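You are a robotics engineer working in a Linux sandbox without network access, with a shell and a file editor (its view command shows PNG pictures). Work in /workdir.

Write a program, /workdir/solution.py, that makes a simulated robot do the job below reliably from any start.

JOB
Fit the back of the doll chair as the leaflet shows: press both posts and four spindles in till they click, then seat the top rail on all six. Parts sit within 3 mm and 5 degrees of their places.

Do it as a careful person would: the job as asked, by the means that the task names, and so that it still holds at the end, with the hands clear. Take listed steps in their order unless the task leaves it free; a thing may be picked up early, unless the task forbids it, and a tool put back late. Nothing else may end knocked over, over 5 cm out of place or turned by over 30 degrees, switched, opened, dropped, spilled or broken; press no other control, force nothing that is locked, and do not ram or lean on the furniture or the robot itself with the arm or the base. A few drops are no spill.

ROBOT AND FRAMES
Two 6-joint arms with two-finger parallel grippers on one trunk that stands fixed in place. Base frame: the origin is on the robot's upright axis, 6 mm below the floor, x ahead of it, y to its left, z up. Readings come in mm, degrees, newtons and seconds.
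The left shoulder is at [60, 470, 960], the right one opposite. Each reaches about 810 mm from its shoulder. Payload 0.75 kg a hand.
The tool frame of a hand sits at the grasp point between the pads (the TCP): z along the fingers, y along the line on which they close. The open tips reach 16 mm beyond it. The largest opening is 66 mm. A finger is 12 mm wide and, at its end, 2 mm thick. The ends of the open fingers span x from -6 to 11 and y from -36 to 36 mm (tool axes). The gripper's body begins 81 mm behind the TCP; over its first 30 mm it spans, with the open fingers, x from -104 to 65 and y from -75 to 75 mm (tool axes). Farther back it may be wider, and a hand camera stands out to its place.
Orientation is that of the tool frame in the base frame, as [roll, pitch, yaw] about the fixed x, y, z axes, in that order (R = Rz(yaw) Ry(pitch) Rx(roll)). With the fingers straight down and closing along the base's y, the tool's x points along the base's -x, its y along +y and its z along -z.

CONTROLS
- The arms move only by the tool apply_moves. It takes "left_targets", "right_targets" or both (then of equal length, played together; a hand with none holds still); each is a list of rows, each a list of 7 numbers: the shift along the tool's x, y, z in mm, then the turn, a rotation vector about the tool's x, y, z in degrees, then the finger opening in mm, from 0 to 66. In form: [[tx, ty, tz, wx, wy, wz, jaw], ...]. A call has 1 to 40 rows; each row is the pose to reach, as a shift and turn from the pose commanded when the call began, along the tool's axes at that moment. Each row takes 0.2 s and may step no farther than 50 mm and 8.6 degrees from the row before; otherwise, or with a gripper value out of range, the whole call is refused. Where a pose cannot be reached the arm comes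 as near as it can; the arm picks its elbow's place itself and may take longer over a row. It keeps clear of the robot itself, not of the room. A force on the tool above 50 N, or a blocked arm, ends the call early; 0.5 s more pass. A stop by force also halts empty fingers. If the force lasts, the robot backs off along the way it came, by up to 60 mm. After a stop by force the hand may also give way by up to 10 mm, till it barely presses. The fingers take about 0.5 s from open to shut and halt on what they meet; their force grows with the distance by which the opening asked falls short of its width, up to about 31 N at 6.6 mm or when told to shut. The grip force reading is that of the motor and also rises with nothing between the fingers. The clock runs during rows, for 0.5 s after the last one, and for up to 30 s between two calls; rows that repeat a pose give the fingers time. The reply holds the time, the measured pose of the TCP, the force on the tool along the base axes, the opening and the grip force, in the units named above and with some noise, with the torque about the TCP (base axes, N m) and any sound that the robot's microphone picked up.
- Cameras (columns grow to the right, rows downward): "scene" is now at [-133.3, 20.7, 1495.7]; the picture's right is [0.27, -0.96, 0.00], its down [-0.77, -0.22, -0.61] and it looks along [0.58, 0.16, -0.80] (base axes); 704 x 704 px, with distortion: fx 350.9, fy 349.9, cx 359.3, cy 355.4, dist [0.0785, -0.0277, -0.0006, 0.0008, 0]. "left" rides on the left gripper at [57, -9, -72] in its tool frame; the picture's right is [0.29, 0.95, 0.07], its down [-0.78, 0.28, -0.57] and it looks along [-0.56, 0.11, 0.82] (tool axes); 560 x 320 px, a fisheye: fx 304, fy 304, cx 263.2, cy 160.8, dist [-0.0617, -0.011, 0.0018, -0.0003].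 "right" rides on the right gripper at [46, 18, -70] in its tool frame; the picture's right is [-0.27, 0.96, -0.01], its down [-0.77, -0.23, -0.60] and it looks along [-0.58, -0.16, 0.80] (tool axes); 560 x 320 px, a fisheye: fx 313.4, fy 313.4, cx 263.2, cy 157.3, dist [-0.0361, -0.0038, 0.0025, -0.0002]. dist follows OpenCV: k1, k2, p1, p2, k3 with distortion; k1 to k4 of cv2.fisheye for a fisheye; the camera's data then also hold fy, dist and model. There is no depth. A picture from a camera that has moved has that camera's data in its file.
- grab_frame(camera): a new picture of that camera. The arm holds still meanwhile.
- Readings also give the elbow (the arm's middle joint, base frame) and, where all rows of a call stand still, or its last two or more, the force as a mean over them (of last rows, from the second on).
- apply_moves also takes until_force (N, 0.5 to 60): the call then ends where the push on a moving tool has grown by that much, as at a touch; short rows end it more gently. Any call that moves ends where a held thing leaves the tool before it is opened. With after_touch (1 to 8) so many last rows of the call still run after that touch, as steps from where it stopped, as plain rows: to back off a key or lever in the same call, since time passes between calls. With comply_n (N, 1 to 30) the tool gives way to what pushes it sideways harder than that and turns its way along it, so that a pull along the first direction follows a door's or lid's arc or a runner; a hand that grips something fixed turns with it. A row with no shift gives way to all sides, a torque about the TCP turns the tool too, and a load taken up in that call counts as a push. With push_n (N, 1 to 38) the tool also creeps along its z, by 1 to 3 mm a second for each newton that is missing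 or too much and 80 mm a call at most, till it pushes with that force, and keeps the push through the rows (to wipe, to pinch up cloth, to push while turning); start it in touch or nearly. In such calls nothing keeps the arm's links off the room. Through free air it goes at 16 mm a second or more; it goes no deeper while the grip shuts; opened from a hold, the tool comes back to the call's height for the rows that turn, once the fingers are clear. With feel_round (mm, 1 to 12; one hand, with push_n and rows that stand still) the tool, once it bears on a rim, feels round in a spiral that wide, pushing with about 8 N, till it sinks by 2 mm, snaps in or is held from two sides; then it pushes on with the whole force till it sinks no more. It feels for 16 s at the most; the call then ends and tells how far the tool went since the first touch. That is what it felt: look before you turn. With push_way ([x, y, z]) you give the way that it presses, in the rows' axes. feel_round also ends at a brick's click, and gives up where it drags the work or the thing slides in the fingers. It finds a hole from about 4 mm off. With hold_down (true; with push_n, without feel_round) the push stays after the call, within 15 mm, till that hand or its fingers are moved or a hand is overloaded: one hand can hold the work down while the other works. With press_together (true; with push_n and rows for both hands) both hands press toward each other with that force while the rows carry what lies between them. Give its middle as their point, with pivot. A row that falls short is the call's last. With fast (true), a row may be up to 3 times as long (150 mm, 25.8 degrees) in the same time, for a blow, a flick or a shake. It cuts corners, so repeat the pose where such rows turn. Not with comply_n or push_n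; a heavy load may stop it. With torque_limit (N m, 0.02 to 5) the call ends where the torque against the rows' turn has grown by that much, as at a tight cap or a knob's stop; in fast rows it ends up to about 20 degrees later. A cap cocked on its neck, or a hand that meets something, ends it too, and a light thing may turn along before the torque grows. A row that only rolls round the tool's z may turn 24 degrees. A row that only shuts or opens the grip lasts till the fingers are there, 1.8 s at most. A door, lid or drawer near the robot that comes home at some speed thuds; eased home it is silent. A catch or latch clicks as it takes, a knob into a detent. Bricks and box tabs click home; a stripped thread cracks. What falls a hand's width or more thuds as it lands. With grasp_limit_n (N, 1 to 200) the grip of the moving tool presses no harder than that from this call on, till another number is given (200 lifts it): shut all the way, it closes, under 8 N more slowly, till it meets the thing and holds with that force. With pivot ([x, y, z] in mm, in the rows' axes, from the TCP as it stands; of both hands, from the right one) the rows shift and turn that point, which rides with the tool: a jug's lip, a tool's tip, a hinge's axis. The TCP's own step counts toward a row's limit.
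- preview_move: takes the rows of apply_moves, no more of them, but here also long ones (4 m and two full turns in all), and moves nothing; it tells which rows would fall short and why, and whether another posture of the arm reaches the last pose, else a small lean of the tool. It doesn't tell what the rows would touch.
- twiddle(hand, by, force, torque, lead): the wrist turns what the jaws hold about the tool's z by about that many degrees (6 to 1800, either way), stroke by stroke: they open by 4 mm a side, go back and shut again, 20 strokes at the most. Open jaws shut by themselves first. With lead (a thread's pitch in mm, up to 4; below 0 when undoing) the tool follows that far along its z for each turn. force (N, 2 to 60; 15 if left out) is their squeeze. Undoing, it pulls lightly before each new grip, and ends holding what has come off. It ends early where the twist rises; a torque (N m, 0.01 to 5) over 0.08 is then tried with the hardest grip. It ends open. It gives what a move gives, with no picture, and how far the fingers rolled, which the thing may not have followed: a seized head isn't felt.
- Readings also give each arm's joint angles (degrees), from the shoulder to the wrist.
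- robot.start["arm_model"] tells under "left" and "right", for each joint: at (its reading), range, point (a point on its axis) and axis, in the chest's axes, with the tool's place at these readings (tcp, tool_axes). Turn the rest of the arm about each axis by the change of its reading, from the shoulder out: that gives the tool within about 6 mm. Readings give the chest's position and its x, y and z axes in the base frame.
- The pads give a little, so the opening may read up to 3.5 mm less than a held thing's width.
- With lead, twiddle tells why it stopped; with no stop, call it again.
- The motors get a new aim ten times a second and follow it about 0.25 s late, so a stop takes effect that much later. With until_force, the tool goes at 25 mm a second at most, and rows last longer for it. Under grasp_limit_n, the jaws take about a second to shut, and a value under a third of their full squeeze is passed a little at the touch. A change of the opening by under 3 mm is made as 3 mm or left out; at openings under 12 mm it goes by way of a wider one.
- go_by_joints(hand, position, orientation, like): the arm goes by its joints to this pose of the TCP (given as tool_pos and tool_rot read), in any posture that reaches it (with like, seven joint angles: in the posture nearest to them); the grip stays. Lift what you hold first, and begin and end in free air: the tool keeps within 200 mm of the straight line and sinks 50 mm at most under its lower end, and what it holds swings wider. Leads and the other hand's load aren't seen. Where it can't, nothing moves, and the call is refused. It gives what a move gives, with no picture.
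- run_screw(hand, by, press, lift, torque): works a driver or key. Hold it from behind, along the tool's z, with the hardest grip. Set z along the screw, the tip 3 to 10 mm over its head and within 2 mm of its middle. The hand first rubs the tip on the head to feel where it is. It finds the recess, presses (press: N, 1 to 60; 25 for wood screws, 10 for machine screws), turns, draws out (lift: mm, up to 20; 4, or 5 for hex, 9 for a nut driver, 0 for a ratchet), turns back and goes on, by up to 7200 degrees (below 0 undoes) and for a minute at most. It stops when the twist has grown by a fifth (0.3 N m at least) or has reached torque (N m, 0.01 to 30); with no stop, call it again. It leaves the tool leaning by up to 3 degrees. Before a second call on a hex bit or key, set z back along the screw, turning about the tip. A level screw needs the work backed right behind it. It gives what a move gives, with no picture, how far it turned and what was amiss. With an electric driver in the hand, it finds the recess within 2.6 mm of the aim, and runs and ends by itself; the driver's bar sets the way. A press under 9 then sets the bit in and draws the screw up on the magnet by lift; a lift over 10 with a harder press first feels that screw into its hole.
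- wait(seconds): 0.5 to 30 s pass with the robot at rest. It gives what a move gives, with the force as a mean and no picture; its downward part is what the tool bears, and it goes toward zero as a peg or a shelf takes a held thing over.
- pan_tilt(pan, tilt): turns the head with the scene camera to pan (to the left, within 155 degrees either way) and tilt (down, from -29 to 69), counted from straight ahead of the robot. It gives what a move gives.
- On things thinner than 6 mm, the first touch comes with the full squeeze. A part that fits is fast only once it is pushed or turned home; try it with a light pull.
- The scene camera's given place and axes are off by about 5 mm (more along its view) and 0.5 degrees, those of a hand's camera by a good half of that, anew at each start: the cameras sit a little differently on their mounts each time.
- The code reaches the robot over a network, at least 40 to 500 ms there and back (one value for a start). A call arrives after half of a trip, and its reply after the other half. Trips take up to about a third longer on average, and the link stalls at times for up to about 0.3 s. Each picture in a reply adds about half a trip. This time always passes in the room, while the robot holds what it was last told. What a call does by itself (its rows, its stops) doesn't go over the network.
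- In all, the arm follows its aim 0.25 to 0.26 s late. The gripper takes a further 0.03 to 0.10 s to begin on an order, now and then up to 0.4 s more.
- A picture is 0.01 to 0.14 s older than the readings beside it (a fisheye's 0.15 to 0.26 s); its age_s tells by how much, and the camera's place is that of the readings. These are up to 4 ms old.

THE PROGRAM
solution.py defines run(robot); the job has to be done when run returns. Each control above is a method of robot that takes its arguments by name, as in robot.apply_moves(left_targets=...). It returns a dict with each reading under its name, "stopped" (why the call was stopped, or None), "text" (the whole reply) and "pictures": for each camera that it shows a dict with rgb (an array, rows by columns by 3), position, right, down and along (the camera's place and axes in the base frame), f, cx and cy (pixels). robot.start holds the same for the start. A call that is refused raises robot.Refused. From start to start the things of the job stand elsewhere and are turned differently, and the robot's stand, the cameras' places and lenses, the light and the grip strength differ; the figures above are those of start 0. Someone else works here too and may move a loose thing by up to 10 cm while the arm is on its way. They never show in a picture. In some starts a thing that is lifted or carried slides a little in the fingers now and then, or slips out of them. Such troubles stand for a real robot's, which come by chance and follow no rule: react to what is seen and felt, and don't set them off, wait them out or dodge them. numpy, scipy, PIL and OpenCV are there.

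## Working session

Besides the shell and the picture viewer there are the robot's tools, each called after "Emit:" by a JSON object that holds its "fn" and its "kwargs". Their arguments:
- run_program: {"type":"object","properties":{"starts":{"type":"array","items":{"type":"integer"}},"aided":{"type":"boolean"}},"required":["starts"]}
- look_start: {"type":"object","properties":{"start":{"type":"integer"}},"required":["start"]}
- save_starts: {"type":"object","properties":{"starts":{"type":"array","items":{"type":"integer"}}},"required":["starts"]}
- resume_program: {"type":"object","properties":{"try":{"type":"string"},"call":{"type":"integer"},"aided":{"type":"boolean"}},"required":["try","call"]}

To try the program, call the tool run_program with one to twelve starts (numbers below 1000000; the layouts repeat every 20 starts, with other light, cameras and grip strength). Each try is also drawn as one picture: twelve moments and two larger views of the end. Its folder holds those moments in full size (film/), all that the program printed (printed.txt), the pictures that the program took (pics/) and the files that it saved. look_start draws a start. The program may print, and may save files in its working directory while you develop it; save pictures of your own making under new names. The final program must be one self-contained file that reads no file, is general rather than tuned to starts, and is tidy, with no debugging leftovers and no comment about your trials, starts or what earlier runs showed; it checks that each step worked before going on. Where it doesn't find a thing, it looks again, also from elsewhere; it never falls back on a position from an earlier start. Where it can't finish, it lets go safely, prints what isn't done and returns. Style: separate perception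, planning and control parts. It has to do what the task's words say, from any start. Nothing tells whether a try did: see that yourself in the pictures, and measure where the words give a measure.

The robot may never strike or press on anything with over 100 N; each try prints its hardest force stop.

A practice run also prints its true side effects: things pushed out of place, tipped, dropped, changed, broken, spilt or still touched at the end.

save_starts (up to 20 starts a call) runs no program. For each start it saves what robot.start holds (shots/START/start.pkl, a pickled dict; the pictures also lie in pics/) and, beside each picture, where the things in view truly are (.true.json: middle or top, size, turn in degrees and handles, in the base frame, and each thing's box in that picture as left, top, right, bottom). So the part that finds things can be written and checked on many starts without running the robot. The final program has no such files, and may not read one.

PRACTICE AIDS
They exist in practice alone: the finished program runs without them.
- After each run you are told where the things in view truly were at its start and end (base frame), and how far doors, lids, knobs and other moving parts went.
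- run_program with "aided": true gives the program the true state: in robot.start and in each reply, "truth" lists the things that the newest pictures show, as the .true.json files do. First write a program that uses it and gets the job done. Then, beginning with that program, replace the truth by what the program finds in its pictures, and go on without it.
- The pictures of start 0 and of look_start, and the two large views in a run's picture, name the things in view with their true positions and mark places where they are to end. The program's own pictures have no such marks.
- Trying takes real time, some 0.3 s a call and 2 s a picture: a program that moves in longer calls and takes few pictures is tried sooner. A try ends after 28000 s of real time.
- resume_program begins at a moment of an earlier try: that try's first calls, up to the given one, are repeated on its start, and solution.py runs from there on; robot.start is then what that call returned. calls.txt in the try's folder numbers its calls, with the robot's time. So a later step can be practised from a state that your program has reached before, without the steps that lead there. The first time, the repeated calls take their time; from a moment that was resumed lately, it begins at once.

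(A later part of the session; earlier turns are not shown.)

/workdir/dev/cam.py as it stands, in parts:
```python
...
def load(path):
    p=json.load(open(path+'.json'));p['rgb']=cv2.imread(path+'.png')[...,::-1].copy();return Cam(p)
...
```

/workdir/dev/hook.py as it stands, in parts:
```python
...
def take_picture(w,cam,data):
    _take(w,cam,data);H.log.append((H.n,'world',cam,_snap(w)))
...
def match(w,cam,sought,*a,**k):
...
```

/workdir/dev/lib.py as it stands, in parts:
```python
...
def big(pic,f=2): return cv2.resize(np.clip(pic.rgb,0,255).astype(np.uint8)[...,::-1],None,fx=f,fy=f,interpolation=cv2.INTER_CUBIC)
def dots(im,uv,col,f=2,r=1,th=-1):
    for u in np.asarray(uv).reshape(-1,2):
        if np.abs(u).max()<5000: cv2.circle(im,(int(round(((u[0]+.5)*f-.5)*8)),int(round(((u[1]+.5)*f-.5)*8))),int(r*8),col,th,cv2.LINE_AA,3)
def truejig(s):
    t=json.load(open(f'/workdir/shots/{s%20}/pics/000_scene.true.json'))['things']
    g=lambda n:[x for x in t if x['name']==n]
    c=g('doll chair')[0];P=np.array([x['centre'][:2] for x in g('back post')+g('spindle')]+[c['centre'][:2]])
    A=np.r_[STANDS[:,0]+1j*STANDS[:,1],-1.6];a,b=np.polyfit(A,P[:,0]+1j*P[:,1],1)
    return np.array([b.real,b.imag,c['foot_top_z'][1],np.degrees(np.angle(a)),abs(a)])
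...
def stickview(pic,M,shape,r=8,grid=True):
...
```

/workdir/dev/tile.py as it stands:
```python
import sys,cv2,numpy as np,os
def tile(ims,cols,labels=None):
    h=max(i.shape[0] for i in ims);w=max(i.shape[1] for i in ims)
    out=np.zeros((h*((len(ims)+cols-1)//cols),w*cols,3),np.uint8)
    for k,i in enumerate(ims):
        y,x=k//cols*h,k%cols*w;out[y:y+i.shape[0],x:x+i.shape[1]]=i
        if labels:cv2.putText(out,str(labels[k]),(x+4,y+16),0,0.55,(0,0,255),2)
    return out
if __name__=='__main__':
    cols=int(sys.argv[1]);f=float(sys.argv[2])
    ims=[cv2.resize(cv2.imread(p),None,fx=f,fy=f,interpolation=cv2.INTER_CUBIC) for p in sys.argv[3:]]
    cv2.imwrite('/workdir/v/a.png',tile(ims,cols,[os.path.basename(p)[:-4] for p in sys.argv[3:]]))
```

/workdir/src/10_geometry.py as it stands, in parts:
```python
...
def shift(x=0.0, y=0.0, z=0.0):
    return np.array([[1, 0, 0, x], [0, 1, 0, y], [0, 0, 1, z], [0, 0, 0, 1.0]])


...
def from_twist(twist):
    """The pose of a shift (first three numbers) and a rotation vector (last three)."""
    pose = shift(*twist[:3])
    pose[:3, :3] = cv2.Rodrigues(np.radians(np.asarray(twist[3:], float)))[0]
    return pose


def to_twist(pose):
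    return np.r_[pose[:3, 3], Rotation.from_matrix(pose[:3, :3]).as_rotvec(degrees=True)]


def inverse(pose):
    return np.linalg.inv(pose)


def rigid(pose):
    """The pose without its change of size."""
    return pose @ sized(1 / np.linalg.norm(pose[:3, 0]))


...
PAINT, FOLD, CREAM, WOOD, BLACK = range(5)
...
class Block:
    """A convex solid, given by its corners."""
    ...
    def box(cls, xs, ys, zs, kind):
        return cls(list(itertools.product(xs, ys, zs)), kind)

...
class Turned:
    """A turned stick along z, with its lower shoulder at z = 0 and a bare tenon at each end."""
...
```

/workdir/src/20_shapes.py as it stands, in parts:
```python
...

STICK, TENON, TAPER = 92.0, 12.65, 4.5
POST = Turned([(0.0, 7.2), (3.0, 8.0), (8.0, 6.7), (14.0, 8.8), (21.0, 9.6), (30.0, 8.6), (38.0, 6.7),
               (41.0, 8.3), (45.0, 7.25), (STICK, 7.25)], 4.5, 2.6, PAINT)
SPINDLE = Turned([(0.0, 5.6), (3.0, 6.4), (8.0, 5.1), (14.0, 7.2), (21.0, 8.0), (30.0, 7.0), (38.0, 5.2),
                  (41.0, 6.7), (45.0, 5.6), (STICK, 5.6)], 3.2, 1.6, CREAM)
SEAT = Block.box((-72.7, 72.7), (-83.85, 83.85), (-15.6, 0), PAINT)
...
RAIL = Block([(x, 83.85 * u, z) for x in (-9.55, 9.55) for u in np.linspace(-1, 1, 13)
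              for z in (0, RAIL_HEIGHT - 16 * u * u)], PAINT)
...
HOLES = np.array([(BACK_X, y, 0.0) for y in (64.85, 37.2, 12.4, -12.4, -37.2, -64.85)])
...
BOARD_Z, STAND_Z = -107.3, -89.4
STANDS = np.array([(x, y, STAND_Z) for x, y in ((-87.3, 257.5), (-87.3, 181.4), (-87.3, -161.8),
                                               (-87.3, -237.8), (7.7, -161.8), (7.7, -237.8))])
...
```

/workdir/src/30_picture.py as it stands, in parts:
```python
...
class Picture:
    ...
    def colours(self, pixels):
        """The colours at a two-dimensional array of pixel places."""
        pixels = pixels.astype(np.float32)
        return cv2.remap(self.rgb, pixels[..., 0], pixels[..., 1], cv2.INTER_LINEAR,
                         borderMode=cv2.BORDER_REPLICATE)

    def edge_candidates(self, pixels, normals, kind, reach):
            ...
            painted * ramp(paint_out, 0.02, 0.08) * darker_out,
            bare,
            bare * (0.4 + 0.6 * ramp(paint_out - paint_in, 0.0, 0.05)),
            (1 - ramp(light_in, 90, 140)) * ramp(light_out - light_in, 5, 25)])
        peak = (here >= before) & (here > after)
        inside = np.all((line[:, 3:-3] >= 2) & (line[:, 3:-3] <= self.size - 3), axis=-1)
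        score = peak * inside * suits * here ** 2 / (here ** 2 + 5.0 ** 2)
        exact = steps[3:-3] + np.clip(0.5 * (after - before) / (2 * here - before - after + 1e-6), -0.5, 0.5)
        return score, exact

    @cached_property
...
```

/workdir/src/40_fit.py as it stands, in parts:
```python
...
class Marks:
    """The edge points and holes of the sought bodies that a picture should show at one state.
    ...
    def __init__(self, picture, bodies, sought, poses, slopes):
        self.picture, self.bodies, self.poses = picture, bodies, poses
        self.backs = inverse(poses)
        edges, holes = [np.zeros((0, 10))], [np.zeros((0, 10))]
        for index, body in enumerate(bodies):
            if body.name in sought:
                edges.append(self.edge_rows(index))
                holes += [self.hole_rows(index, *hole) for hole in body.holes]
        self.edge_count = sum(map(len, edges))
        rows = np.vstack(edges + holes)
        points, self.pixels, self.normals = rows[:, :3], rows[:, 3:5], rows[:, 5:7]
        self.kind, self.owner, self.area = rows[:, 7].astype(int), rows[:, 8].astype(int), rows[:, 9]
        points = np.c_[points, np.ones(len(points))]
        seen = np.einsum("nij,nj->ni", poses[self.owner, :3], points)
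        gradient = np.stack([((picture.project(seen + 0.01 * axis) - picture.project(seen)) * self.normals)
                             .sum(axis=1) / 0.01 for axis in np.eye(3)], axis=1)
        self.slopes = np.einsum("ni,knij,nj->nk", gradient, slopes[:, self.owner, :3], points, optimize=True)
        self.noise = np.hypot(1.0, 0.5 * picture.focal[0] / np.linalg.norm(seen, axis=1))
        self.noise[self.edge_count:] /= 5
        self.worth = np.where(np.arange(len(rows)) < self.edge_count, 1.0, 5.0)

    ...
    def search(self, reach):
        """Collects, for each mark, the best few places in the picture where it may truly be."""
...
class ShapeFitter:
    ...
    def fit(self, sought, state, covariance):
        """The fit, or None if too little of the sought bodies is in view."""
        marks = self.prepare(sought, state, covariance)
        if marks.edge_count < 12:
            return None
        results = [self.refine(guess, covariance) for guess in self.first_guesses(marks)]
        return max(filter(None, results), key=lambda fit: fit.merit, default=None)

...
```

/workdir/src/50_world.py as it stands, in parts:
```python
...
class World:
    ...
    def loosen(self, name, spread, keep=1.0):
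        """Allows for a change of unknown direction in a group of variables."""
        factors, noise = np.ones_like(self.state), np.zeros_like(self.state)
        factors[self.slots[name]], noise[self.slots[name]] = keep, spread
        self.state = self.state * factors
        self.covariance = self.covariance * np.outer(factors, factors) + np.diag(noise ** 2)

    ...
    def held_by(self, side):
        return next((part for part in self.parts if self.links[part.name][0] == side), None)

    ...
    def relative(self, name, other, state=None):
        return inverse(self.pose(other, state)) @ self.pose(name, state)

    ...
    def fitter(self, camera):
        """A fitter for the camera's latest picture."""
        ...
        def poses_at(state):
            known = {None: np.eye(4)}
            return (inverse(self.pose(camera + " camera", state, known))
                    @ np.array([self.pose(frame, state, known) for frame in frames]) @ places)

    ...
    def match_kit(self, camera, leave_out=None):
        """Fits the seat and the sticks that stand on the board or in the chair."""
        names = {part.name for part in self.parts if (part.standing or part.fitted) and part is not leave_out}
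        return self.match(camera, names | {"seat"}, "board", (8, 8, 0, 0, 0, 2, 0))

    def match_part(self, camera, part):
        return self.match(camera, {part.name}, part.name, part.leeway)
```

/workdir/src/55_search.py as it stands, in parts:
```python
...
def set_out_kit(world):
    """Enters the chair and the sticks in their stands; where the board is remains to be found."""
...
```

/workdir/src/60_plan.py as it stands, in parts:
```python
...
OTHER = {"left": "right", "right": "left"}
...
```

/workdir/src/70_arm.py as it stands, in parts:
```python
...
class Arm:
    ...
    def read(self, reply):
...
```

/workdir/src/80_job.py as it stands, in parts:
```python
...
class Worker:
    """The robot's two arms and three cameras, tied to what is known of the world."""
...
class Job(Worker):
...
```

```bash
cd /workdir && grep -c heard runs/010_start0/printed.txt; cat > dev/off.py <<'E'
# offline access to logged worlds
from lib import *
class FR:
    def __init__(s,k=0): s.start=pickle.load(open(f'/workdir/shots/{k}/start.pkl','rb'))
_L={}
def getlog(run):
    if run not in _L:_L[run]=pickle.load(open(f'/workdir/runs/{run}/log.pkl','rb'))
    return _L[run]
def pics(run): return [(e[0],e[2]) for e in getlog(run) if e[1]=='world']
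def picdata(run,n):
    e=next(e for e in getlog(run) if e[0]==n and e[1]=='grab_frame');cam=e[2]['camera'];d=dict(e[4][cam]);d['rgb']=cv2.imread(f'/workdir/runs/{run}/p{n:03d}.png')[...,::-1].copy()
    t=e[3].get('truth') or [];return cam,d,(t['things'] if isinstance(t,dict) else t)
_fr=FR()
def at(run,n):
    S=next(e for e in getlog(run) if e[0]==n and e[1]=='world')[3]
    j=Job.__new__(Job);Worker.__init__(j,_fr);w=j.world;j.sticks,j.rail=set_out_kit(w)
    w.state,w.covariance,w.slots,w.links,w.postures=S['state'],S['cov'],dict(S['slots']),S['links'],S['postures'];w.parts=[]
    for d in S['parts']:
        p=next(p for p in j.sticks+[j.rail] if p.name==d['name']);vars(p).update(d);w.parts.append(p)
    for h,a in j.arms.items():a.q=w.postures[h];a.gap=S['gaps'][h]
    cam,d,j.truth=picdata(run,n);w.take_picture(cam,d);return j,w,cam
def fs(f): return f"{sum(f.found.values()):.0f}/{sum(f.expected.values()):.0f} s{f.surprise:.1f} m{f.merit:.0f}" if f else str(f)
def overlay(w,cam,F=2):
    pic=w.pictures[cam];ft=w.fitter(cam);M=ft.poses_at(w.state);im=big(pic,F)
    m=Marks(pic,ft.bodies,{b.name for b in ft.bodies}-{'stand','legs','left hand','right hand',OTHER.get(cam,'')+' fingers'},M,M[None]*0)
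    if m.edge_count:
        m.search(3);o,f=m.match(np.zeros((1,len(m.pixels))),1.);ok=f[0]>.3;dots(im,m.pixels[ok],(0,255,0),F);dots(im,m.pixels[~ok],(0,0,255),F)
    return im if cam=='scene' else im[::-1,::-1].copy()
E
cat > dev/c1.py <<'E'
from off import *
run=sys.argv[1]
for n,cam in pics(run):
    if cam=='scene':continue
    j,w,cam=at(run,n);held=w.held_by('left') or w.held_by('right')
    names={p.name for p in w.parts if p.standing or p.fitted}|{'seat'}
    ft=w.fitter(cam);f0=ft.fit(names,w.state,w.covariance)
    v=copy.copy(w);v.loosen(cam+' camera',(3,3,3,1,1,1));f1=ft.fit(names,v.state,v.covariance)
    ff=ft.fit({cam+' fingers'},w.state,w.covariance)
    print(n,cam,held and held.name,'| kit',fs(f0),'| loose',fs(f1),f1 and to_twist(inverse(rigid(w.relative(cam+' camera','chair')))@rigid(w.relative(cam+' camera','chair',f1.state))).round(1),'| fingers',fs(ff))
E
cd dev; python c1.py 007_start0 | cut -c1-170
```

```text
0
5 right None | kit 422/487 s4.5 m266 | loose 414/469 s3.9 m259 [ 4.3 10.6 -9.7  0.4 -0.3  3.8] | fingers 52/54 s3.8 m72
8 left None | kit 359/406 s2.2 m216 | loose 353/405 s1.5 m214 [ 1.4  1.4 -5.4  0.9  1.   1.6] | fingers 57/57 s0.1 m84
12 left None | kit 293/371 s2.1 m144 | loose 295/371 s1.2 m146 [ 0.7  0.4 -3.6  0.4  0.1 -0.1] | fingers 49/58 s0.2 m66
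14 left None | kit 215/317 s8.3 m92 | loose 229/320 s2.8 m106 [ 0.4 -2.5  0.  -0.5 -0.1  0.3] | fingers 56/58 s0.2 m65
19 left post 1 | kit 13/17 s0.4 m6 | loose 19/20 s0.2 m12 [ 0.3 -1.   0.1  0.2  0.1  0.2] | fingers 29/46 s0.4 m44
21 left post 1 | kit 220/234 s2.6 m135 | loose 223/236 s1.0 m138 [ 1.  -2.1 -1.  -0.3 -0.4 -0. ] | fingers 46/51 s0.4 m58
23 left post 1 | kit 97/105 s2.7 m61 | loose 105/111 s0.7 m68 [ 1.   0.3  0.8  0.3 -0.4 -0.4] | fingers 47/49 s0.2 m54
25 right post 1 | kit 179/226 s5.1 m105 | loose 182/227 s2.1 m109 [-1.9 -3.2  1.1  0.   0.7  0.5] | fingers 53/57 s0.1 m81
27 right post 1 | kit 369/429 s3.1 m204 | loose 369/431 s2.3 m204 [-0.5 -0.7 -0.1 -0.2 -0.1 -0.2] | fingers 56/56 s0.2 m84
35 right post 1 | kit 334/415 s1.5 m178 | loose 337/419 s0.7 m180 [-0.4  0.1  0.1  0.1  0.   0.1] | fingers 56/56 s0.2 m84
37 right post 1 | kit 338/415 s0.8 m179 | loose 339/416 s0.3 m181 [-0.2  0.1  0.2  0.1 -0.   0. ] | fingers 56/56 s0.2 m84
43 right None | kit 336/416 s0.6 m178 | loose 331/412 s0.5 m176 [-0.2  0.1  0.2  0.   0.1  0. ] | fingers 56/56 s0.2 m84
47 left None | kit 230/282 s3.4 m118 | loose 222/278 s1.0 m115 [ 0.4 -1.  -0.7  0.1  0.2  0.1] | fingers 34/57 s0.3 m43
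49 left None | kit 164/202 s1.8 m72 | loose 156/200 s0.2 m72 [ 0.5  0.2 -0.5  0.1 -0.3  0. ] | fingers 47/57 s0.3 m53
54 left post 2 | kit 39/68 s0.5 m22 | loose 44/63 s3.5 m19 [ 0.6  3.4  2.3 -0.1 -0.  -1.3] | fingers 34/43 s0.1 m43
56 left post 2 | kit 316/346 s1.1 m182 | loose 315/345 s0.6 m183 [ 0.3 -0.3 -0.1 -0.  -0.2  0. ] | fingers 48/50 s0.3 m59
58 left post 2 | kit 343/375 s2.1 m196 | loose 343/374 s1.1 m198 [-0.2 -0.4 -0.  -0.   0.1  0. ] | fingers 49/50 s0.4 m59
60 right post 2 | kit 234/244 s2.6 m147 | loose 232/243 s0.7 m149 [ 1.1  0.  -0.9 -0.2 -0.5 -0.1] | fingers 53/56 s0.1 m75
62 right post 2 | kit 296/338 s2.3 m162 | loose 300/338 s1.2 m164 [ 1.2 -0.6  1.3 -0.1 -0.2 -0.2] | fingers 57/57 s0.2 m84
64 right post 2 | kit 245/254 s0.8 m153 | loose 244/253 s0.4 m153 [ 0.3 -0.6 -0.4 -0.2  0.   0. ] | fingers 55/55 s0.1 m71
67 right post 2 | kit 238/245 s0.4 m149 | loose 234/243 s0.2 m149 [-0.6 -0.8 -0.1 -0.1  0.2 -0.1] | fingers 56/56 s0.1 m72
69 right post 2 | kit 233/243 s0.1 m147 | loose 232/242 s0.2 m147 [-0.5 -0.6 -0.1 -0.1  0.1 -0.1] | fingers 56/56 s0.1 m71
76 right None | kit 235/242 s0.3 m147 | loose 234/242 s0.1 m148 [-0.5 -0.5 -0.1 -0.1  0.1 -0.1] | fingers 56/56 s0.1 m72
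80 left None | kit 448/542 s6.3 m232 | loose 449/542 s1.3 m237 [ 0.1 -0.7  2.4 -0.3  0.1 -0.1] | fingers 52/54 s0.1 m68
82 left None | kit 371/439 s2.7 m188 | loose 373/442 s1.4 m192 [ 0.6 -0.1 -0.5 -0.1 -0.2  0. ] | fingers 53/54 s0.1 m72
87 left spindle 1 | kit 314/392 s1.8 m161 | loose 315/393 s0.2 m167 [ 0.1 -0.6 -0.1 -0.   0.   0.1] | fingers 45/54 s0.5 m53
89 left spindle 1 | kit 378/428 s1.8 m208 | loose 370/428 s1.1 m214 [ 0.4 -0.9 -0.6 -0.2 -0.2  0. ] | fingers 46/47 s0.5 m56
91 left spindle 1 | kit 105/142 s1.1 m48 | loose 112/147 s2.6 m53 [ 1.4 -2.5 -1.2 -0.9 -0.4 -0.6] | fingers 41/45 s0.4 m50
93 right spindle 1 | kit 359/382 s0.4 m231 | loose 360/383 s0.2 m232 [-0.3  0.  -0.1 -0.1  0.   0. ] | fingers 57/57 s0.1 m85
95 right spindle 1 | kit 342/409 s0.7 m196 | loose 359/422 s0.3 m202 [-0.7 -0.2  0.3 -0.   0.1  0. ] | fingers 57/57 s0.3 m73
97 right spindle 1 | kit 293/317 s0.3 m178 | loose 291/315 s0.1 m177 [-0.2 -0.4  0.  -0.2  0.1  0. ] | fingers 56/57 s0.1 m79
99 right spindle 1 | kit 310/331 s0.5 m191 | loose 307/327 s0.1 m191 [ 0.1 -0.2  0.1 -0.   0.  -0. ] | fingers 56/57 s0.1 m79
101 right spindle 1 | kit 300/316 s1.2 m183 | loose 307/321 s0.1 m191 [ 0.3 -0.1 -0.  -0.  -0.  -0. ] | fingers 56/57 s0.1 m79
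103 left spindle 1 | kit 116/155 s0.7 m55 | loose 123/157 s2.6 m60 [ 1.1 -2.5 -1.6 -1.  -0.3 -0.5] | fingers 38/44 s0.3 m50
105 right spindle 1 | kit 314/327 s0.1 m200 | loose 317/329 s0.1 m201 [-0.3 -0.2  0.  -0.   0.1 -0. ] | fingers 56/57 s0.1 m80
113 right spindle 1 | kit 312/320 s0.3 m199 | loose 312/320 s0.0 m200 [-0.1 -0.1  0.1 -0.   0.  -0. ] | fingers 56/57 s0.1 m81
115 right spindle 1 | kit 294/302 s0.2 m186 | loose 294/302 s0.1 m187 [-0.3 -0.1  0.2 -0.   0.1  0. ] | fingers 56/57 s0.1 m77
122 right None | kit 303/315 s0.4 m193 | loose 306/318 s0.0 m196 [ 0.1 -0.1  0.1 -0.  -0.1  0. ] | fingers 56/57 s0.1 m80
126 left None | kit 385/438 s0.6 m204 | loose 391/447 s0.4 m208 [ 0.1 -0.8 -0.1 -0.2 -0.   0.1] | fingers 51/55 s0.3 m66
128 left None | kit 310/347 s1.0 m163 | loose 302/338 s0.2 m161 [-0.   0.2  0.1 -0.1 -0.1 -0.1] | fingers 54/55 s0.2 m62
132 left spindle 3 | kit 233/261 s0.6 m105 | loose 231/261 s1.5 m107 [-2.   1.2  0.   0.2  0.6 -0.4] | fingers 43/43 s0.4 m56
134 left spindle 3 | kit 356/410 s2.7 m184 | loose 350/402 s2.2 m183 [ 0.3 -1.1 -0.6 -0.3 -0.1  0. ] | fingers 47/47 s0.5 m57
136 left spindle 3 | kit 269/300 s1.5 m137 | loose 267/296 s0.6 m139 [ 0.4 -0.9  0.4 -0.2 -0.2  0.1] | fingers 44/47 s0.4 m54
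138 right spindle 3 | kit 450/496 s0.5 m260 | loose 456/499 s0.2 m263 [-0.4 -0.2 -0.2 -0.   0.1 -0.1] | fingers 56/57 s0.1 m84
140 right spindle 3 | kit 440/479 s1.8 m254 | loose 442/481 s1.7 m256 [ 0.1 -0.1 -0.1 -0.  -0.   0. ] | fingers 57/57 s0.2 m70
142 right spindle 3 | kit 421/467 s2.0 m232 | loose 426/470 s1.0 m237 [-0.7 -0.6  0.6 -0.2  0.2  0. ] | fingers 57/57 s0.1 m85
151 right spindle 3 | kit 457/487 s1.4 m264 | loose 461/491 s0.6 m267 [-0.5 -0.1  0.3  0.   0.1  0.1] | fingers 57/57 s0.1 m85
157 right spindle 3 | kit 442/479 s0.8 m250 | loose 444/480 s0.4 m252 [-0.2 -0.1  0.2 -0.   0.1  0. ] | fingers 57/57 s0.1 m85
162 right spindle 3 | kit 459/490 s0.5 m265 | loose 461/490 s0.2 m269 [-0.3  0.   0.2  0.   0.1  0. ] | fingers 57/57 s0.1 m85
164 right spindle 3 | kit 429/490 s1.8 m232 | loose 434/494 s0.3 m243 [ 0.2 -0.  -0.1 -0.   0.  -0. ] | fingers 57/57 s0.1 m85
166 left spindle 3 | kit 212/238 s1.4 m108 | loose 224/252 s0.5 m114 [ 0.2 -1.3  0.1 -0.3 -0.3 -0. ] | fingers 47/48 s0.4 m58
168 right spindle 3 | kit 374/411 s2.4 m204 | loose 368/406 s0.8 m208 [ 1.3 -1.2 -1.1 -0.4 -0.3 -0. ] | fingers 56/57 s0.2 m82
174 right spindle 3 | kit 352/385 s0.6 m190 | loose 340/381 s0.3 m185 [ 0.7 -0.9 -0.7 -0.2 -0.1 -0. ] | fingers 56/57 s0.2 m79
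176 right spindle 3 | kit 347/385 s0.9 m192 | loose 346/381 s0.2 m193 [ 0.7 -0.7 -0.6 -0.2 -0.1 -0. ] | fingers 56/57 s0.2 m80
178 left spindle 3 | kit 236/262 s2.6 m121 | loose 243/268 s0.4 m128 [ 0.5 -1.1  0.  -0.1 -0.2  0. ] | fingers 45/46 s0.4 m57
180 right spindle 3 | kit 353/393 s2.1 m191 | loose 352/394 s0.2 m194 [ 0.2 -0.6 -0.5 -0.1 -0.   0.1] | fingers 57/57 s0.3 m83
184 right spindle 3 | kit 346/370 s0.6 m192 | loose 349/375 s0.2 m194 [ 0.2 -0.6 -0.5 -0.1 -0.   0. ] | fingers 57/57 s0.2 m81
186 right spindle 3 | kit 345/378 s1.8 m187 | loose 344/373 s0.1 m189 [ 0.4 -0.5 -0.5 -0.1 -0.   0. ] | fingers 57/57 s0.2 m83
188 left spindle 3 | kit 235/266 s1.8 m126 | loose 238/267 s0.3 m130 [ 0.  -0.5  0.   0.1  0.  -0.1] | fingers 42/46 s0.3 m57
190 right spindle 3 | kit 339/382 s2.8 m186 | loose 341/387 s0.1 m189 [ 0.2 -0.3 -0.2 -0.  -0.1 -0. ] | fingers 57/57 s0.2 m81
195 right spindle 3 | kit 340/369 s0.9 m190 | loose 343/369 s0.1 m192 [ 0.  -0.5 -0.2 -0.1 -0.  -0. ] | fingers 57/57 s0.2 m78
197 right spindle 3 | kit 334/366 s1.0 m184 | loose 332/366 s0.1 m186 [ 0.4 -0.2 -0.3 -0.1 -0.1 -0. ] | fingers 57/57 s0.2 m76
199 left spindle 3 | kit 223/262 s2.9 m119 | loose 226/264 s0.4 m127 [ 0.1 -0.4  0.3  0.2  0.1 -0.3] | fingers 47/48 s0.4 m60
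201 right spindle 3 | kit 350/393 s0.9 m190 | loose 356/400 s0.2 m194 [ 0.1 -0.5 -0.1 -0.2 -0.   0. ] | fingers 57/57 s0.2 m78
207 right spindle 3 | kit 353/383 s0.4 m197 | loose 356/386 s0.1 m197 [ 0.1 -0.4 -0.  -0.1 -0.   0. ] | fingers 57/57 s0.2 m77
209 right spindle 3 | kit 336/369 s0.5 m187 | loose 340/373 s0.1 m191 [-0.2 -0.2 -0.  -0.1  0.   0. ] | fingers 56/57 s0.2 m72
214 right None | kit 358/389 s0.1 m198 | loose 359/395 s0.1 m200 [ 0.1 -0.3 -0.1 -0.1 -0.   0. ] | fingers 55/57 s0.2 m82
218 left None | kit 179/206 s6.2 m79 | loose 182/206 s1.4 m88 [ 1.  -1.3  1.6 -0.   0.1  0.5] | fingers 56/56 s0.1 m77
220 left None | kit 179/203 s2.0 m86 | loose 177/200 s0.9 m92 [-0.7  1.   2.1  0.1  0.5 -0.1] | fingers 55/55 s0.1 m76
224 left spindle 2 | kit 89/94 s0.3 m47 | loose 88/91 s0.5 m47 [0.6 0.  2.  0.1 0.  0. ] | fingers 47/52 s0.3 m63
226 left spindle 2 | kit 411/436 s6.3 m223 | loose 414/439 s2.1 m227 [-0.5 -0.8 -1.2 -0.2 -0.3 -0.2] | fingers 42/44 s0.2 m64
228 left spindle 2 | kit 372/424 s2.7 m199 | loose 375/433 s2.1 m204 [-0.4 -0.6 -0.  -0.   0.3 -0. ] | fingers 41/44 s0.2 m61
230 right spindle 2 | kit 458/512 s2.7 m252 | loose 459/511 s1.0 m255 [-1.  -0.9  0.7 -0.2  0.2  0.1] | fingers 57/57 s0.1 m83
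232 right spindle 2 | kit 438/491 s0.6 m269 | loose 435/488 s0.4 m267 [-0.4  0.  -0.3 -0.   0.1 -0. ] | fingers 57/57 s0.2 m83
234 right spindle 2 | kit 453/522 s1.8 m240 | loose 462/528 s0.7 m248 [ 1.3  0.3  1.   0.1 -0.2 -0. ] | fingers 57/57 s0.2 m85
237 right spindle 2 | kit 453/518 s0.5 m241 | loose 460/525 s0.4 m245 [ 0.6 -0.   0.4  0.  -0.1 -0. ] | fingers 57/57 s0.2 m85
239 right spindle 2 | kit 451/508 s0.4 m246 | loose 459/515 s0.3 m249 [ 0.6 -0.2  0.3 -0.  -0.1 -0. ] | fingers 57/57 s0.2 m85
241 left spindle 2 | kit 381/427 s3.2 m208 | loose 406/442 s1.0 m224 [-0.2 -1.1 -0.3 -0.2 -0.   0.1] | fingers 40/44 s0.2 m61
243 right spindle 2 | kit 478/540 s1.6 m266 | loose 481/539 s0.9 m268 [-0.5 -0.6  0.7 -0.2  0.1  0. ] | fingers 56/56 s0.1 m82
245 right spindle 2 | kit 476/532 s0.6 m270 | loose 485/539 s0.6 m273 [-0.2 -0.1  0.2 -0.   0.   0. ] | fingers 57/57 s0.2 m84
247 right spindle 2 | kit 462/515 s0.3 m251 | loose 469/519 s0.1 m255 [-0.3 -0.1  0.2 -0.   0.1  0. ] | fingers 57/57 s0.2 m80
252 right None | kit 490/536 s0.3 m271 | loose 491/534 s0.1 m272 [-0.2 -0.   0.3  0.   0.   0. ] | fingers 56/56 s0.2 m79
256 left None | kit 55/69 s0.6 m21 | loose 53/66 s1.4 m26 [-0.6  0.3  3.  -0.4 -0.2  0.5] | fingers 55/55 s0.0 m75
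258 left None | kit 104/124 s0.4 m48 | loose 106/123 s0.2 m53 [-0.3  0.5  1.1  0.1  0.   0. ] | fingers 55/55 s0.0 m79
263 left spindle 4 | kit None | loose None None | fingers 50/56 s0.2 m65
265 left spindle 4 | kit 427/444 s3.5 m248 | loose 423/438 s0.7 m248 [-1.3  0.6 -1.2  0.3  0.3 -0.1] | fingers 43/43 s0.2 m60
267 left spindle 4 | kit 381/393 s6.8 m219 | loose 388/398 s0.9 m229 [-0.1 -1.3  0.  -0.1  0.1 -0.1] | fingers 44/44 s0.3 m57
269 right spindle 4 | kit 467/511 s3.1 m247 | loose 463/508 s0.7 m249 [-0.6 -0.1  1.2  0.2  0.1  0. ] | fingers 57/57 s0.2 m80
271 right spindle 4 | kit 437/491 s0.8 m247 | loose 442/498 s0.5 m250 [ 1.3 -0.   0.8 -0.  -0.2 -0.1] | fingers 57/57 s0.3 m84
276 right spindle 4 | kit 446/504 s0.4 m255 | loose 453/510 s0.4 m259 [ 0.8 -0.4  0.6 -0.  -0.1 -0.1] | fingers 57/57 s0.3 m84
278 right spindle 4 | kit 411/451 s0.5 m234 | loose 418/458 s0.2 m238 [ 0.5 -0.3  0.3 -0.  -0.1 -0.1] | fingers 57/57 s0.3 m84
283 right None | kit 463/511 s0.2 m269 | loose 464/513 s0.2 m268 [ 0.5 -0.4  0.4 -0.1 -0.1 -0. ] | fingers 57/57 s0.3 m84
287 left None | kit 95/139 s0.7 m47 | loose 99/152 s0.2 m47 [-0.3  0.9  0.4  0.1  0.2 -0.1] | fingers 47/58 s0.0 m59
289 left None | kit None | loose None None | fingers 56/58 s0.1 m74
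295 left top rail | kit 9/23 s0.2 m3 | loose 16/33 s0.9 m6 [ 0.1  1.7  1.3 -0.1  0.5  0.5] | fingers 37/43 s0.0 m41
297 left top rail | kit 44/44 s0.1 m31 | loose 45/45 s0.0 m32 [-0.   0.1  0.  -0.  -0.1  0.1] | fingers 36/38 s0.0 m48
299 left top rail | kit 48/48 s0.0 m35 | loose 49/49 s0.0 m36 [-0.   0.   0.  -0.  -0.   0.1] | fingers 36/40 s0.0 m51
301 right top rail | kit 428/461 s4.5 m216 | loose 431/462 s3.6 m223 [ 2.5 -2.3 -2.9 -0.6 -0.5  0.1] | fingers 50/54 s0.1 m76
303 right top rail | kit 345/382 s2.2 m179 | loose 356/389 s1.9 m184 [ 0.9 -3.1 -1.3 -0.5  0.1 -0.1] | fingers 55/55 s0.3 m80
309 right top rail | kit 333/357 s3.1 m172 | loose 342/362 s0.9 m180 [ 0.2 -1.9 -1.  -0.3 -0.1 -0.1] | fingers 56/57 s0.2 m80
311 right top rail | kit 294/312 s0.4 m157 | loose 295/310 s0.5 m159 [ 1.1 -0.2 -1.2 -0.1 -0.2 -0.1] | fingers 55/57 s0.2 m80
323 right None | kit 296/303 s0.3 m160 | loose 293/300 s0.3 m159 [ 1.  -0.5 -0.7 -0.1 -0.1 -0.1] | fingers 56/56 s0.2 m80
```

```bash
cd /workdir && sed -i 's/        points = np.c_\[points, np.ones(len(points))\]/        self.points = points = np.c_[points, np.ones(len(points))]/' src/40_fit.py && cat > dev/c2.py <<'E'
# collect residuals of kit fits with a free camera
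from off import *
out=[]
for run in sys.argv[1:]:
    last={}
    for n,cam in pics(run):
        if cam=='scene':continue
        j,w,cam=at(run,n)
        if cam in last and np.abs(last[cam]-w.postures[cam]).max()<1.5:continue
        last[cam]=w.postures[cam]
        names={p.name for p in w.parts if p.standing or p.fitted}|{'seat'}
        ft=w.fitter(cam);w.loosen(cam+' camera',(3,3,3,1,1,1))
        groups=[names]+[{p.name} for p in w.parts if p.name not in names]
        for g in groups:
            v=copy.copy(w)
            if 'seat' not in g:v.loosen(next(iter(g)),(3,3,3,2,2,2))
            f=ft.fit(g,v.state,v.covariance)
            if not f or sum(f.found.values())<70 or sum(f.found.values())<.65*sum(f.expected.values()):continue
            M=ft.poses_at(f.state);S=np.array([(from_twist(1e-3*e)@M-M)/1e-3 for e in np.eye(6)]+[(M@shift(*(1e-3*e))-M)/1e-3 for e in np.eye(3)])
            m=Marks(w.pictures[cam],ft.bodies,g,M,S);m.search(5);(o,),(q,)=m.match(np.zeros((1,len(m.pixels))),2.5)
            pic=w.pictures[cam];li,lo=(pic.colours((m.pixels+m.normals*(o[:,None]+d))[None])[0].mean(1) for d in(-2.5,2.5))
            def tag(b):
                p=next((p for p in w.parts if p.name==b.name),None)
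                return ('seat',None) if p is None else ('rail',None) if p.shape is RAIL else ('post' if p.shape is POST else 'spin',('h',p.hole) if p.fitted else ('s',j.sticks.index(p)) if p.standing else None)
            out.append(dict(run=run,n=n,cam=cam,o=o,q=q,S=m.slopes,P=m.points[:,:3],kind=m.kind,owner=m.owner,tags=[tag(b) for b in ft.bodies],ne=m.edge_count,pol=(lo-li)/(lo+li),px=m.pixels-pic.centre,nrm=m.normals))
pickle.dump(out,open('res.pkl','wb'));print(len(out))
E
cat > dev/c3.py <<'E'
from lib import *
from collections import defaultdict
D=pickle.load(open('res.pkl','rb'));idx={};prior={}
def col(n,s):
    if n not in idx:idx[n]=len(idx);prior[n]=s
    return idx[n]
rows=[]
for d in D:
    A=np.zeros((len(d['o']),140))
    for i,(P,g,k) in enumerate(zip(d['P'],d['S'][:,6:9],d['kind'])):
        t,where=d['tags'][d['owner'][i]]
        def add(n,v,s=.7):A[i,col(n,s)]+=v
        if i>=d['ne']:
            h=np.abs(HOLES[:,1]-P[1]).argmin();add('hole x',g[0]);add(f'hole y{min(h,5-h)}',g[1]*np.sign(P[1]));add('spot z',g[2]);continue
        add('polarity',d['pol'][i]);add(f'px swell {k}',1,.3);add('focal '+d['cam'],d['px'][i]@d['nrm'][i]/100,.001)
        if t=='seat':
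            if abs(abs(P[0])-SEAT.corners[:,0].max())<.01:add('seat x',g[0]*np.sign(P[0]))
            if abs(abs(P[1])-SEAT.corners[:,1].max())<.01:add('seat y',g[1]*np.sign(P[1]),.01)
            if abs(P[2]-SEAT.corners[:,2].min())<.01:add('seat bottom',g[2])
        elif t=='rail':
            L=RAIL.corners[:,1].max()
            if abs(abs(P[0])-RAIL.corners[:,0].max())<.01:add('rail x',g[0]*np.sign(P[0]))
            if abs(abs(P[1])-L)<.01:add('rail y',g[1]*np.sign(P[1]),.01)
            if P[2]>np.interp(abs(P[1]),*np.unique(np.abs(RAIL.corners[RAIL.corners[:,2]>1,1:]).round(5),axis=0).T)-.01:
                for a in range(7):add(f'rail top {a}',g[2]*max(0,1-abs(abs(P[1])/L*6-a)),1.5)
        else:
            sh=POST if t=='post' else SPINDLE;r=np.hypot(*P[:2]);gr=g[:2]@P[:2]/r;pr=sh.profile
            if where and where[0]=='h':h=where[1];add('hole x',g[0]);add(f'hole y{min(h,5-h)}',g[1]*np.sign(HOLES[h,1]));add('fitted z',g[2])
            if where and where[0]=='s':add(f'stand x{where[1]}',g[0]);add(f'stand y{where[1]}',g[1]);add('stand z',g[2])
            rim=[a for a in(0,3,len(pr)-4,len(pr)-1) if abs(P[2]-pr[a,0])<1e-6]
            if rim:ws={rim[0]:1}
            else:a=np.searchsorted(pr[:,0],P[2])-1;u=(P[2]-pr[a,0])/(pr[a+1,0]-pr[a,0]);ws={a:1-u,a+1:u}
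            for a,u in ws.items():
                b=min(a,len(pr)-1-a)
                if a>=len(pr)-4:add('STICK',g[2]*u)
                if b<3:
                    add(f'{t} r tenon{min(b,1)}',gr*u)
                    if b<2:add(f'tenon z{b}',g[2]*u*(1 if a>5 else -1))
                else:
                    add(f'{t} r {pr[a,0]:04.1f}',gr*u)
                    if 3<a<len(pr)-4:add(f'knot z {pr[a,0]:04.1f}',g[2]*u)
    rows.append(A)
n=len(idx);x=np.zeros(n);Y=[np.zeros(6) for d in D]
for blur in(2,1.2,.8,.7,.7):
    Hs=np.diag([1/prior[k]**2 for k in idx]);b=np.zeros(n);keep=[]
    for d,A,y in zip(D,rows,Y):
        A=A[:,:n];B=d['S'][:,:6];r=d['o']-A@x-B@y;wt=(d['q']>.15)*np.exp(-.5*(r/blur)**2);Ci=np.linalg.inv((B.T*wt)@B+np.eye(6)*.02);E=(A.T*wt)@B
        Hs+=(A.T*wt)@A-E@Ci@E.T;b+=(A.T*wt)@d['o']-E@Ci@((B.T*wt)@d['o']);keep.append((Ci@(B.T*wt),A))
    x=np.linalg.solve(Hs,b);Y=[K@(d['o']-A@x) for (K,A),d in zip(keep,D)]
R=np.concatenate([(d['o']-A[:,:n]@x-d['S'][:,:6]@y)[d['q']>.15] for d,A,y in zip(D,rows,Y)]);R0=np.concatenate([d['o'][d['q']>.15] for d in D])
print('mad',np.median(np.abs(R0)),np.median(np.abs(R)));sd=np.sqrt(np.diag(np.linalg.inv(Hs)))
print(' | '.join(f'{k} {x[idx[k]]:+.2f}±{sd[idx[k]]:.2f}' for k in sorted(idx)))
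E
cd dev; time python c2.py 007_start0 007_start2 010_start0 && python c3.py
```

```text
127
mad 0.2863245904445648 0.16212666845614065
STICK +1.39±0.09 | fitted z -0.52±0.08 | focal left +0.00±0.00 | focal right -0.00±0.00 | hole x +0.06±0.03 | hole y0 -0.10±0.04 | hole y1 -0.20±0.03 | hole y2 -0.04±0.03 | knot z 03.0 +0.56±0.17 | knot z 08.0 +0.19±0.18 | knot z 14.0 -0.26±0.25 | knot z 21.0 +1.45±0.22 | knot z 30.0 +1.78±0.34 | knot z 38.0 +1.19±0.13 | knot z 41.0 +1.61±0.12 | knot z 45.0 +2.05±0.17 | polarity -0.75±0.04 | post r 00.0 +0.33±0.06 | post r 03.0 +0.24±0.05 | post r 08.0 +0.41±0.07 | post r 14.0 +0.19±0.07 | post r 21.0 +0.16±0.04 | post r 30.0 +0.04±0.07 | post r 38.0 +0.18±0.05 | post r 41.0 +0.05±0.05 | post r 45.0 -0.13±0.02 | post r 92.0 +0.09±0.02 | post r tenon0 +0.44±0.07 | post r tenon1 +0.27±0.03 | px swell 0 -0.11±0.03 | px swell 1 +0.11±0.06 | px swell 2 -0.00±0.03 | px swell 3 -0.08±0.06 | rail top 0 -0.01±0.19 | rail top 1 +0.10±0.17 | rail top 2 +0.33±0.16 | rail top 3 +0.71±0.16 | rail top 4 +1.09±0.15 | rail top 5 +1.37±0.15 | rail top 6 +0.50±0.16 | rail x -0.24±0.08 | rail y -0.00±0.01 | seat bottom -1.03±0.07 | seat x +0.05±0.06 | seat y -0.01±0.01 | spin r 00.0 +0.24±0.11 | spin r 03.0 +0.35±0.08 | spin r 08.0 +0.42±0.08 | spin r 14.0 +0.22±0.07 | spin r 21.0 +0.24±0.04 | spin r 30.0 +0.19±0.06 | spin r 38.0 +0.14±0.05 | spin r 41.0 +0.10±0.04 | spin r 45.0 +0.08±0.02 | spin r 92.0 +0.32±0.02 | spin r tenon0 +0.01±0.08 | spin r tenon1 +0.17±0.03 | spot z -0.09±0.09 | stand x0 +0.05±0.25 | stand x1 -0.07±0.20 | stand x2 +0.03±0.14 | stand x3 -0.16±0.15 | stand x4 +0.13±0.11 | stand x5 -0.04±0.15 | stand y0 -0.03±0.43 | stand y1 -0.12±0.33 | stand y2 +0.00±0.13 | stand y3 -0.02±0.21 | stand y4 -0.17±0.10 | stand y5 -0.11±0.17 | stand z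 -1.01±0.12 | tenon z0 -1.15±0.06 | tenon z1 -0.54±0.13
real	0m36.370s
user	1m5.405s
sys	0m0.664s
```

```bash
cd /workdir && cat > dev/c4.py <<'E'
from off import *
ims=[]
for run,n,name in (('007_start0',93,'post 1'),('007_start0',25,'post 1'),('007_start0',230,'spindle 2'),('007_start0',93,'spindle 1'),('007_start2',25,'post 1'),('009_start0',330,'spindle 1')):
    j,w,cam=at(run,n);p=next(p for p in w.parts if p.name==name);w.match_kit(cam,p);w.match_part(cam,p)
    ims.append(stickview(w.pictures[cam],w.relative(name,cam+' camera'),p.shape,7))
cv2.imwrite('/workdir/v/a.png',np.hstack(ims))
E
cd dev; python c4.py; python - <<'E'
from lib import *
lo={};hi={}
for k in range(20):
    s=truejig(k)[4]
    for x in json.load(open(f'/workdir/shots/{k}/pics/000_scene.true.json'))['things']:
        if x['name'] in('top rail','back post','spindle','doll chair'):
            z=np.array(x['size']);n=x['name'];lo[n]=np.maximum(lo.get(n,0),(z-.5)/s);hi[n]=np.minimum(hi.get(n,1e9),(z+.5)/s)
for n in lo:print(n,lo[n],hi[n])
E
```

```text
top rail [167.68  18.98  38.07] [167.69  19.22  38.12]
back post [ 19.45  19.45 117.2 ] [ 19.49  19.49 117.25]
spindle [ 16.66  16.66 117.2 ] [ 16.79  16.79 117.25]
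doll chair [170.06 150.18 107.22] [170.01 150.18 107.43]
```

View /workdir/v/a.png

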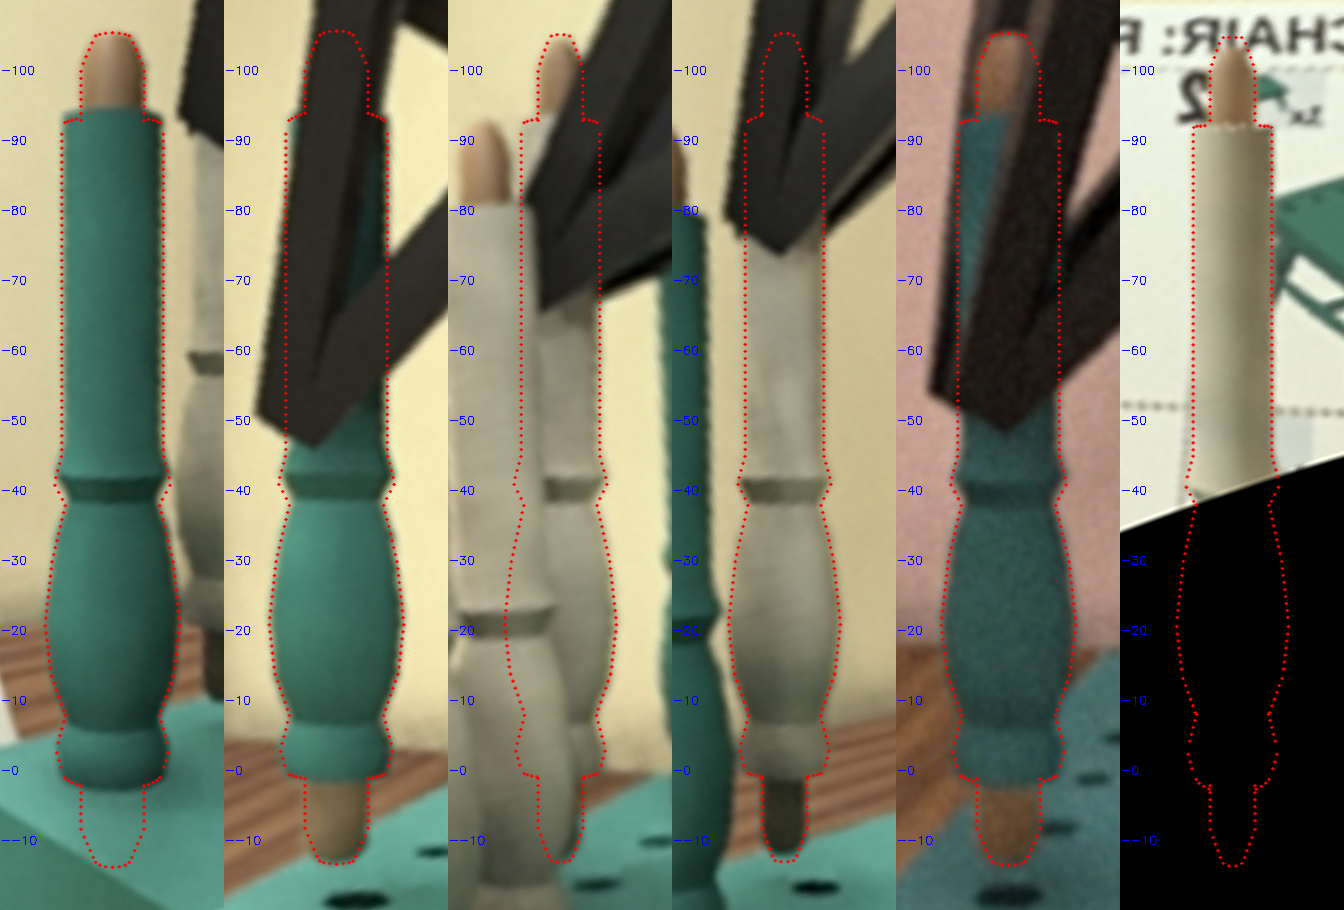

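```bash
cd /workdir && python - <<'E'
def sub(p,a,b):
    s=open(p).read();assert s.count(a)==1,(p,a,s.count(a));open(p,'w').write(s.replace(a,b))
p='src/20_shapes.py';s=open(p).read()
old=s[s.index('STICK, TENON'):s.index('STANDS =')]
new='''STICK, TENON, TAPER = 93.9, 11.6, 4.0
POST = Turned([(0.0, 7.5), (3.3, 8.25), (8.0, 7.1), (13.5, 9.0), (22.2, 9.75), (31.5, 8.65), (39.0, 6.9),
               (42.4, 8.35), (46.8, 7.15), (70.0, 7.25), (STICK, 7.3)], 4.75, 3.0, PAINT)
SPINDLE = Turned([(0.0, 5.85), (3.3, 6.75), (8.0, 5.5), (13.5, 7.4), (22.2, 8.25), (31.5, 7.2), (39.0, 5.35),
                  (42.4, 6.8), (46.8, 5.7), (70.0, 5.8), (STICK, 5.9)], 3.35, 1.6, CREAM)
SEAT = Block.box((-72.7, 72.7), (-83.85, 83.85), (-16.7, 0), PAINT)
ARCH = np.array([(0.0, 38.1), (14.0, 37.7), (28.0, 36.6), (42.0, 34.7), (56.0, 32.0), (70.0, 28.2), (83.85, 22.6)])
RAIL = Block([(x, side * y, z) for x in (-9.5, 9.5) for side in (1, -1) for y, top in ARCH for z in (0, top)], PAINT)
BACK_X = 53.7
HOLES = np.array([(BACK_X, y, 0.0) for y in (64.85, 36.9, 12.3, -12.3, -36.9, -64.85)])
HOLE_RADII = np.array([4.9, 3.6, 3.6, 3.6, 3.6, 4.9])
BOARD_Z, STAND_Z = -107.3, -90.3
'''
sub(p,old,new)
sub('src/30_picture.py','''        return score, exact
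''','''        glare = 0.7 * (light_out - light_in) / (light_out + light_in + 1)  # the brighter side spreads
        return score, exact + glare
''')
E
cd dev; python c2.py 007_start0 007_start2 010_start0 && python c3.py
```

```text
126
mad 0.19000713527202606 0.15582929664598758
STICK -0.21±0.09 | fitted z -0.62±0.08 | focal left +0.00±0.00 | focal right -0.00±0.00 | hole x +0.05±0.03 | hole y0 -0.08±0.04 | hole y1 -0.16±0.03 | hole y2 -0.04±0.03 | knot z 03.3 +0.22±0.19 | knot z 08.0 +0.14±0.20 | knot z 13.5 +0.09±0.26 | knot z 22.2 +0.65±0.22 | knot z 31.5 +1.07±0.32 | knot z 39.0 +0.50±0.14 | knot z 42.4 +0.55±0.13 | knot z 46.8 +0.55±0.21 | knot z 70.0 +0.02±0.70 | polarity -0.03±0.04 | post r 00.0 +0.03±0.07 | post r 03.3 +0.09±0.06 | post r 08.0 -0.06±0.07 | post r 13.5 +0.02±0.06 | post r 22.2 +0.02±0.04 | post r 31.5 -0.09±0.07 | post r 39.0 -0.06±0.05 | post r 42.4 +0.01±0.05 | post r 46.8 -0.01±0.03 | post r 70.0 -0.02±0.02 | post r 93.9 +0.05±0.03 | post r tenon0 +0.06±0.07 | post r tenon1 +0.03±0.03 | px swell 0 -0.15±0.03 | px swell 1 +0.19±0.06 | px swell 2 -0.04±0.03 | px swell 3 -0.07±0.06 | rail top 0 +0.09±0.20 | rail top 1 +0.11±0.17 | rail top 2 +0.15±0.16 | rail top 3 +0.17±0.16 | rail top 4 +0.14±0.15 | rail top 5 +0.24±0.15 | rail top 6 +0.01±0.17 | rail x -0.13±0.08 | rail y -0.00±0.01 | seat bottom -0.51±0.06 | seat x +0.08±0.06 | seat y -0.01±0.01 | spin r 00.0 -0.02±0.10 | spin r 03.3 +0.14±0.08 | spin r 08.0 -0.02±0.09 | spin r 13.5 +0.07±0.06 | spin r 22.2 +0.06±0.04 | spin r 31.5 -0.05±0.07 | spin r 39.0 -0.01±0.04 | spin r 42.4 +0.10±0.04 | spin r 46.8 +0.01±0.02 | spin r 70.0 +0.04±0.02 | spin r 93.9 +0.02±0.03 | spin r tenon0 -0.05±0.07 | spin r tenon1 +0.04±0.03 | spot z -0.11±0.09 | stand x0 -0.00±0.24 | stand x1 -0.02±0.19 | stand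 x2 +0.17±0.14 | stand x3 -0.01±0.15 | stand x4 +0.28±0.11 | stand x5 +0.05±0.14 | stand y0 -0.37±0.40 | stand y1 -0.37±0.31 | stand y2 -0.13±0.13 | stand y3 -0.14±0.21 | stand y4 -0.23±0.10 | stand y5 -0.13±0.17 | stand z -1.04±0.12 | tenon z0 -0.20±0.05 | tenon z1 -0.04±0.10
```

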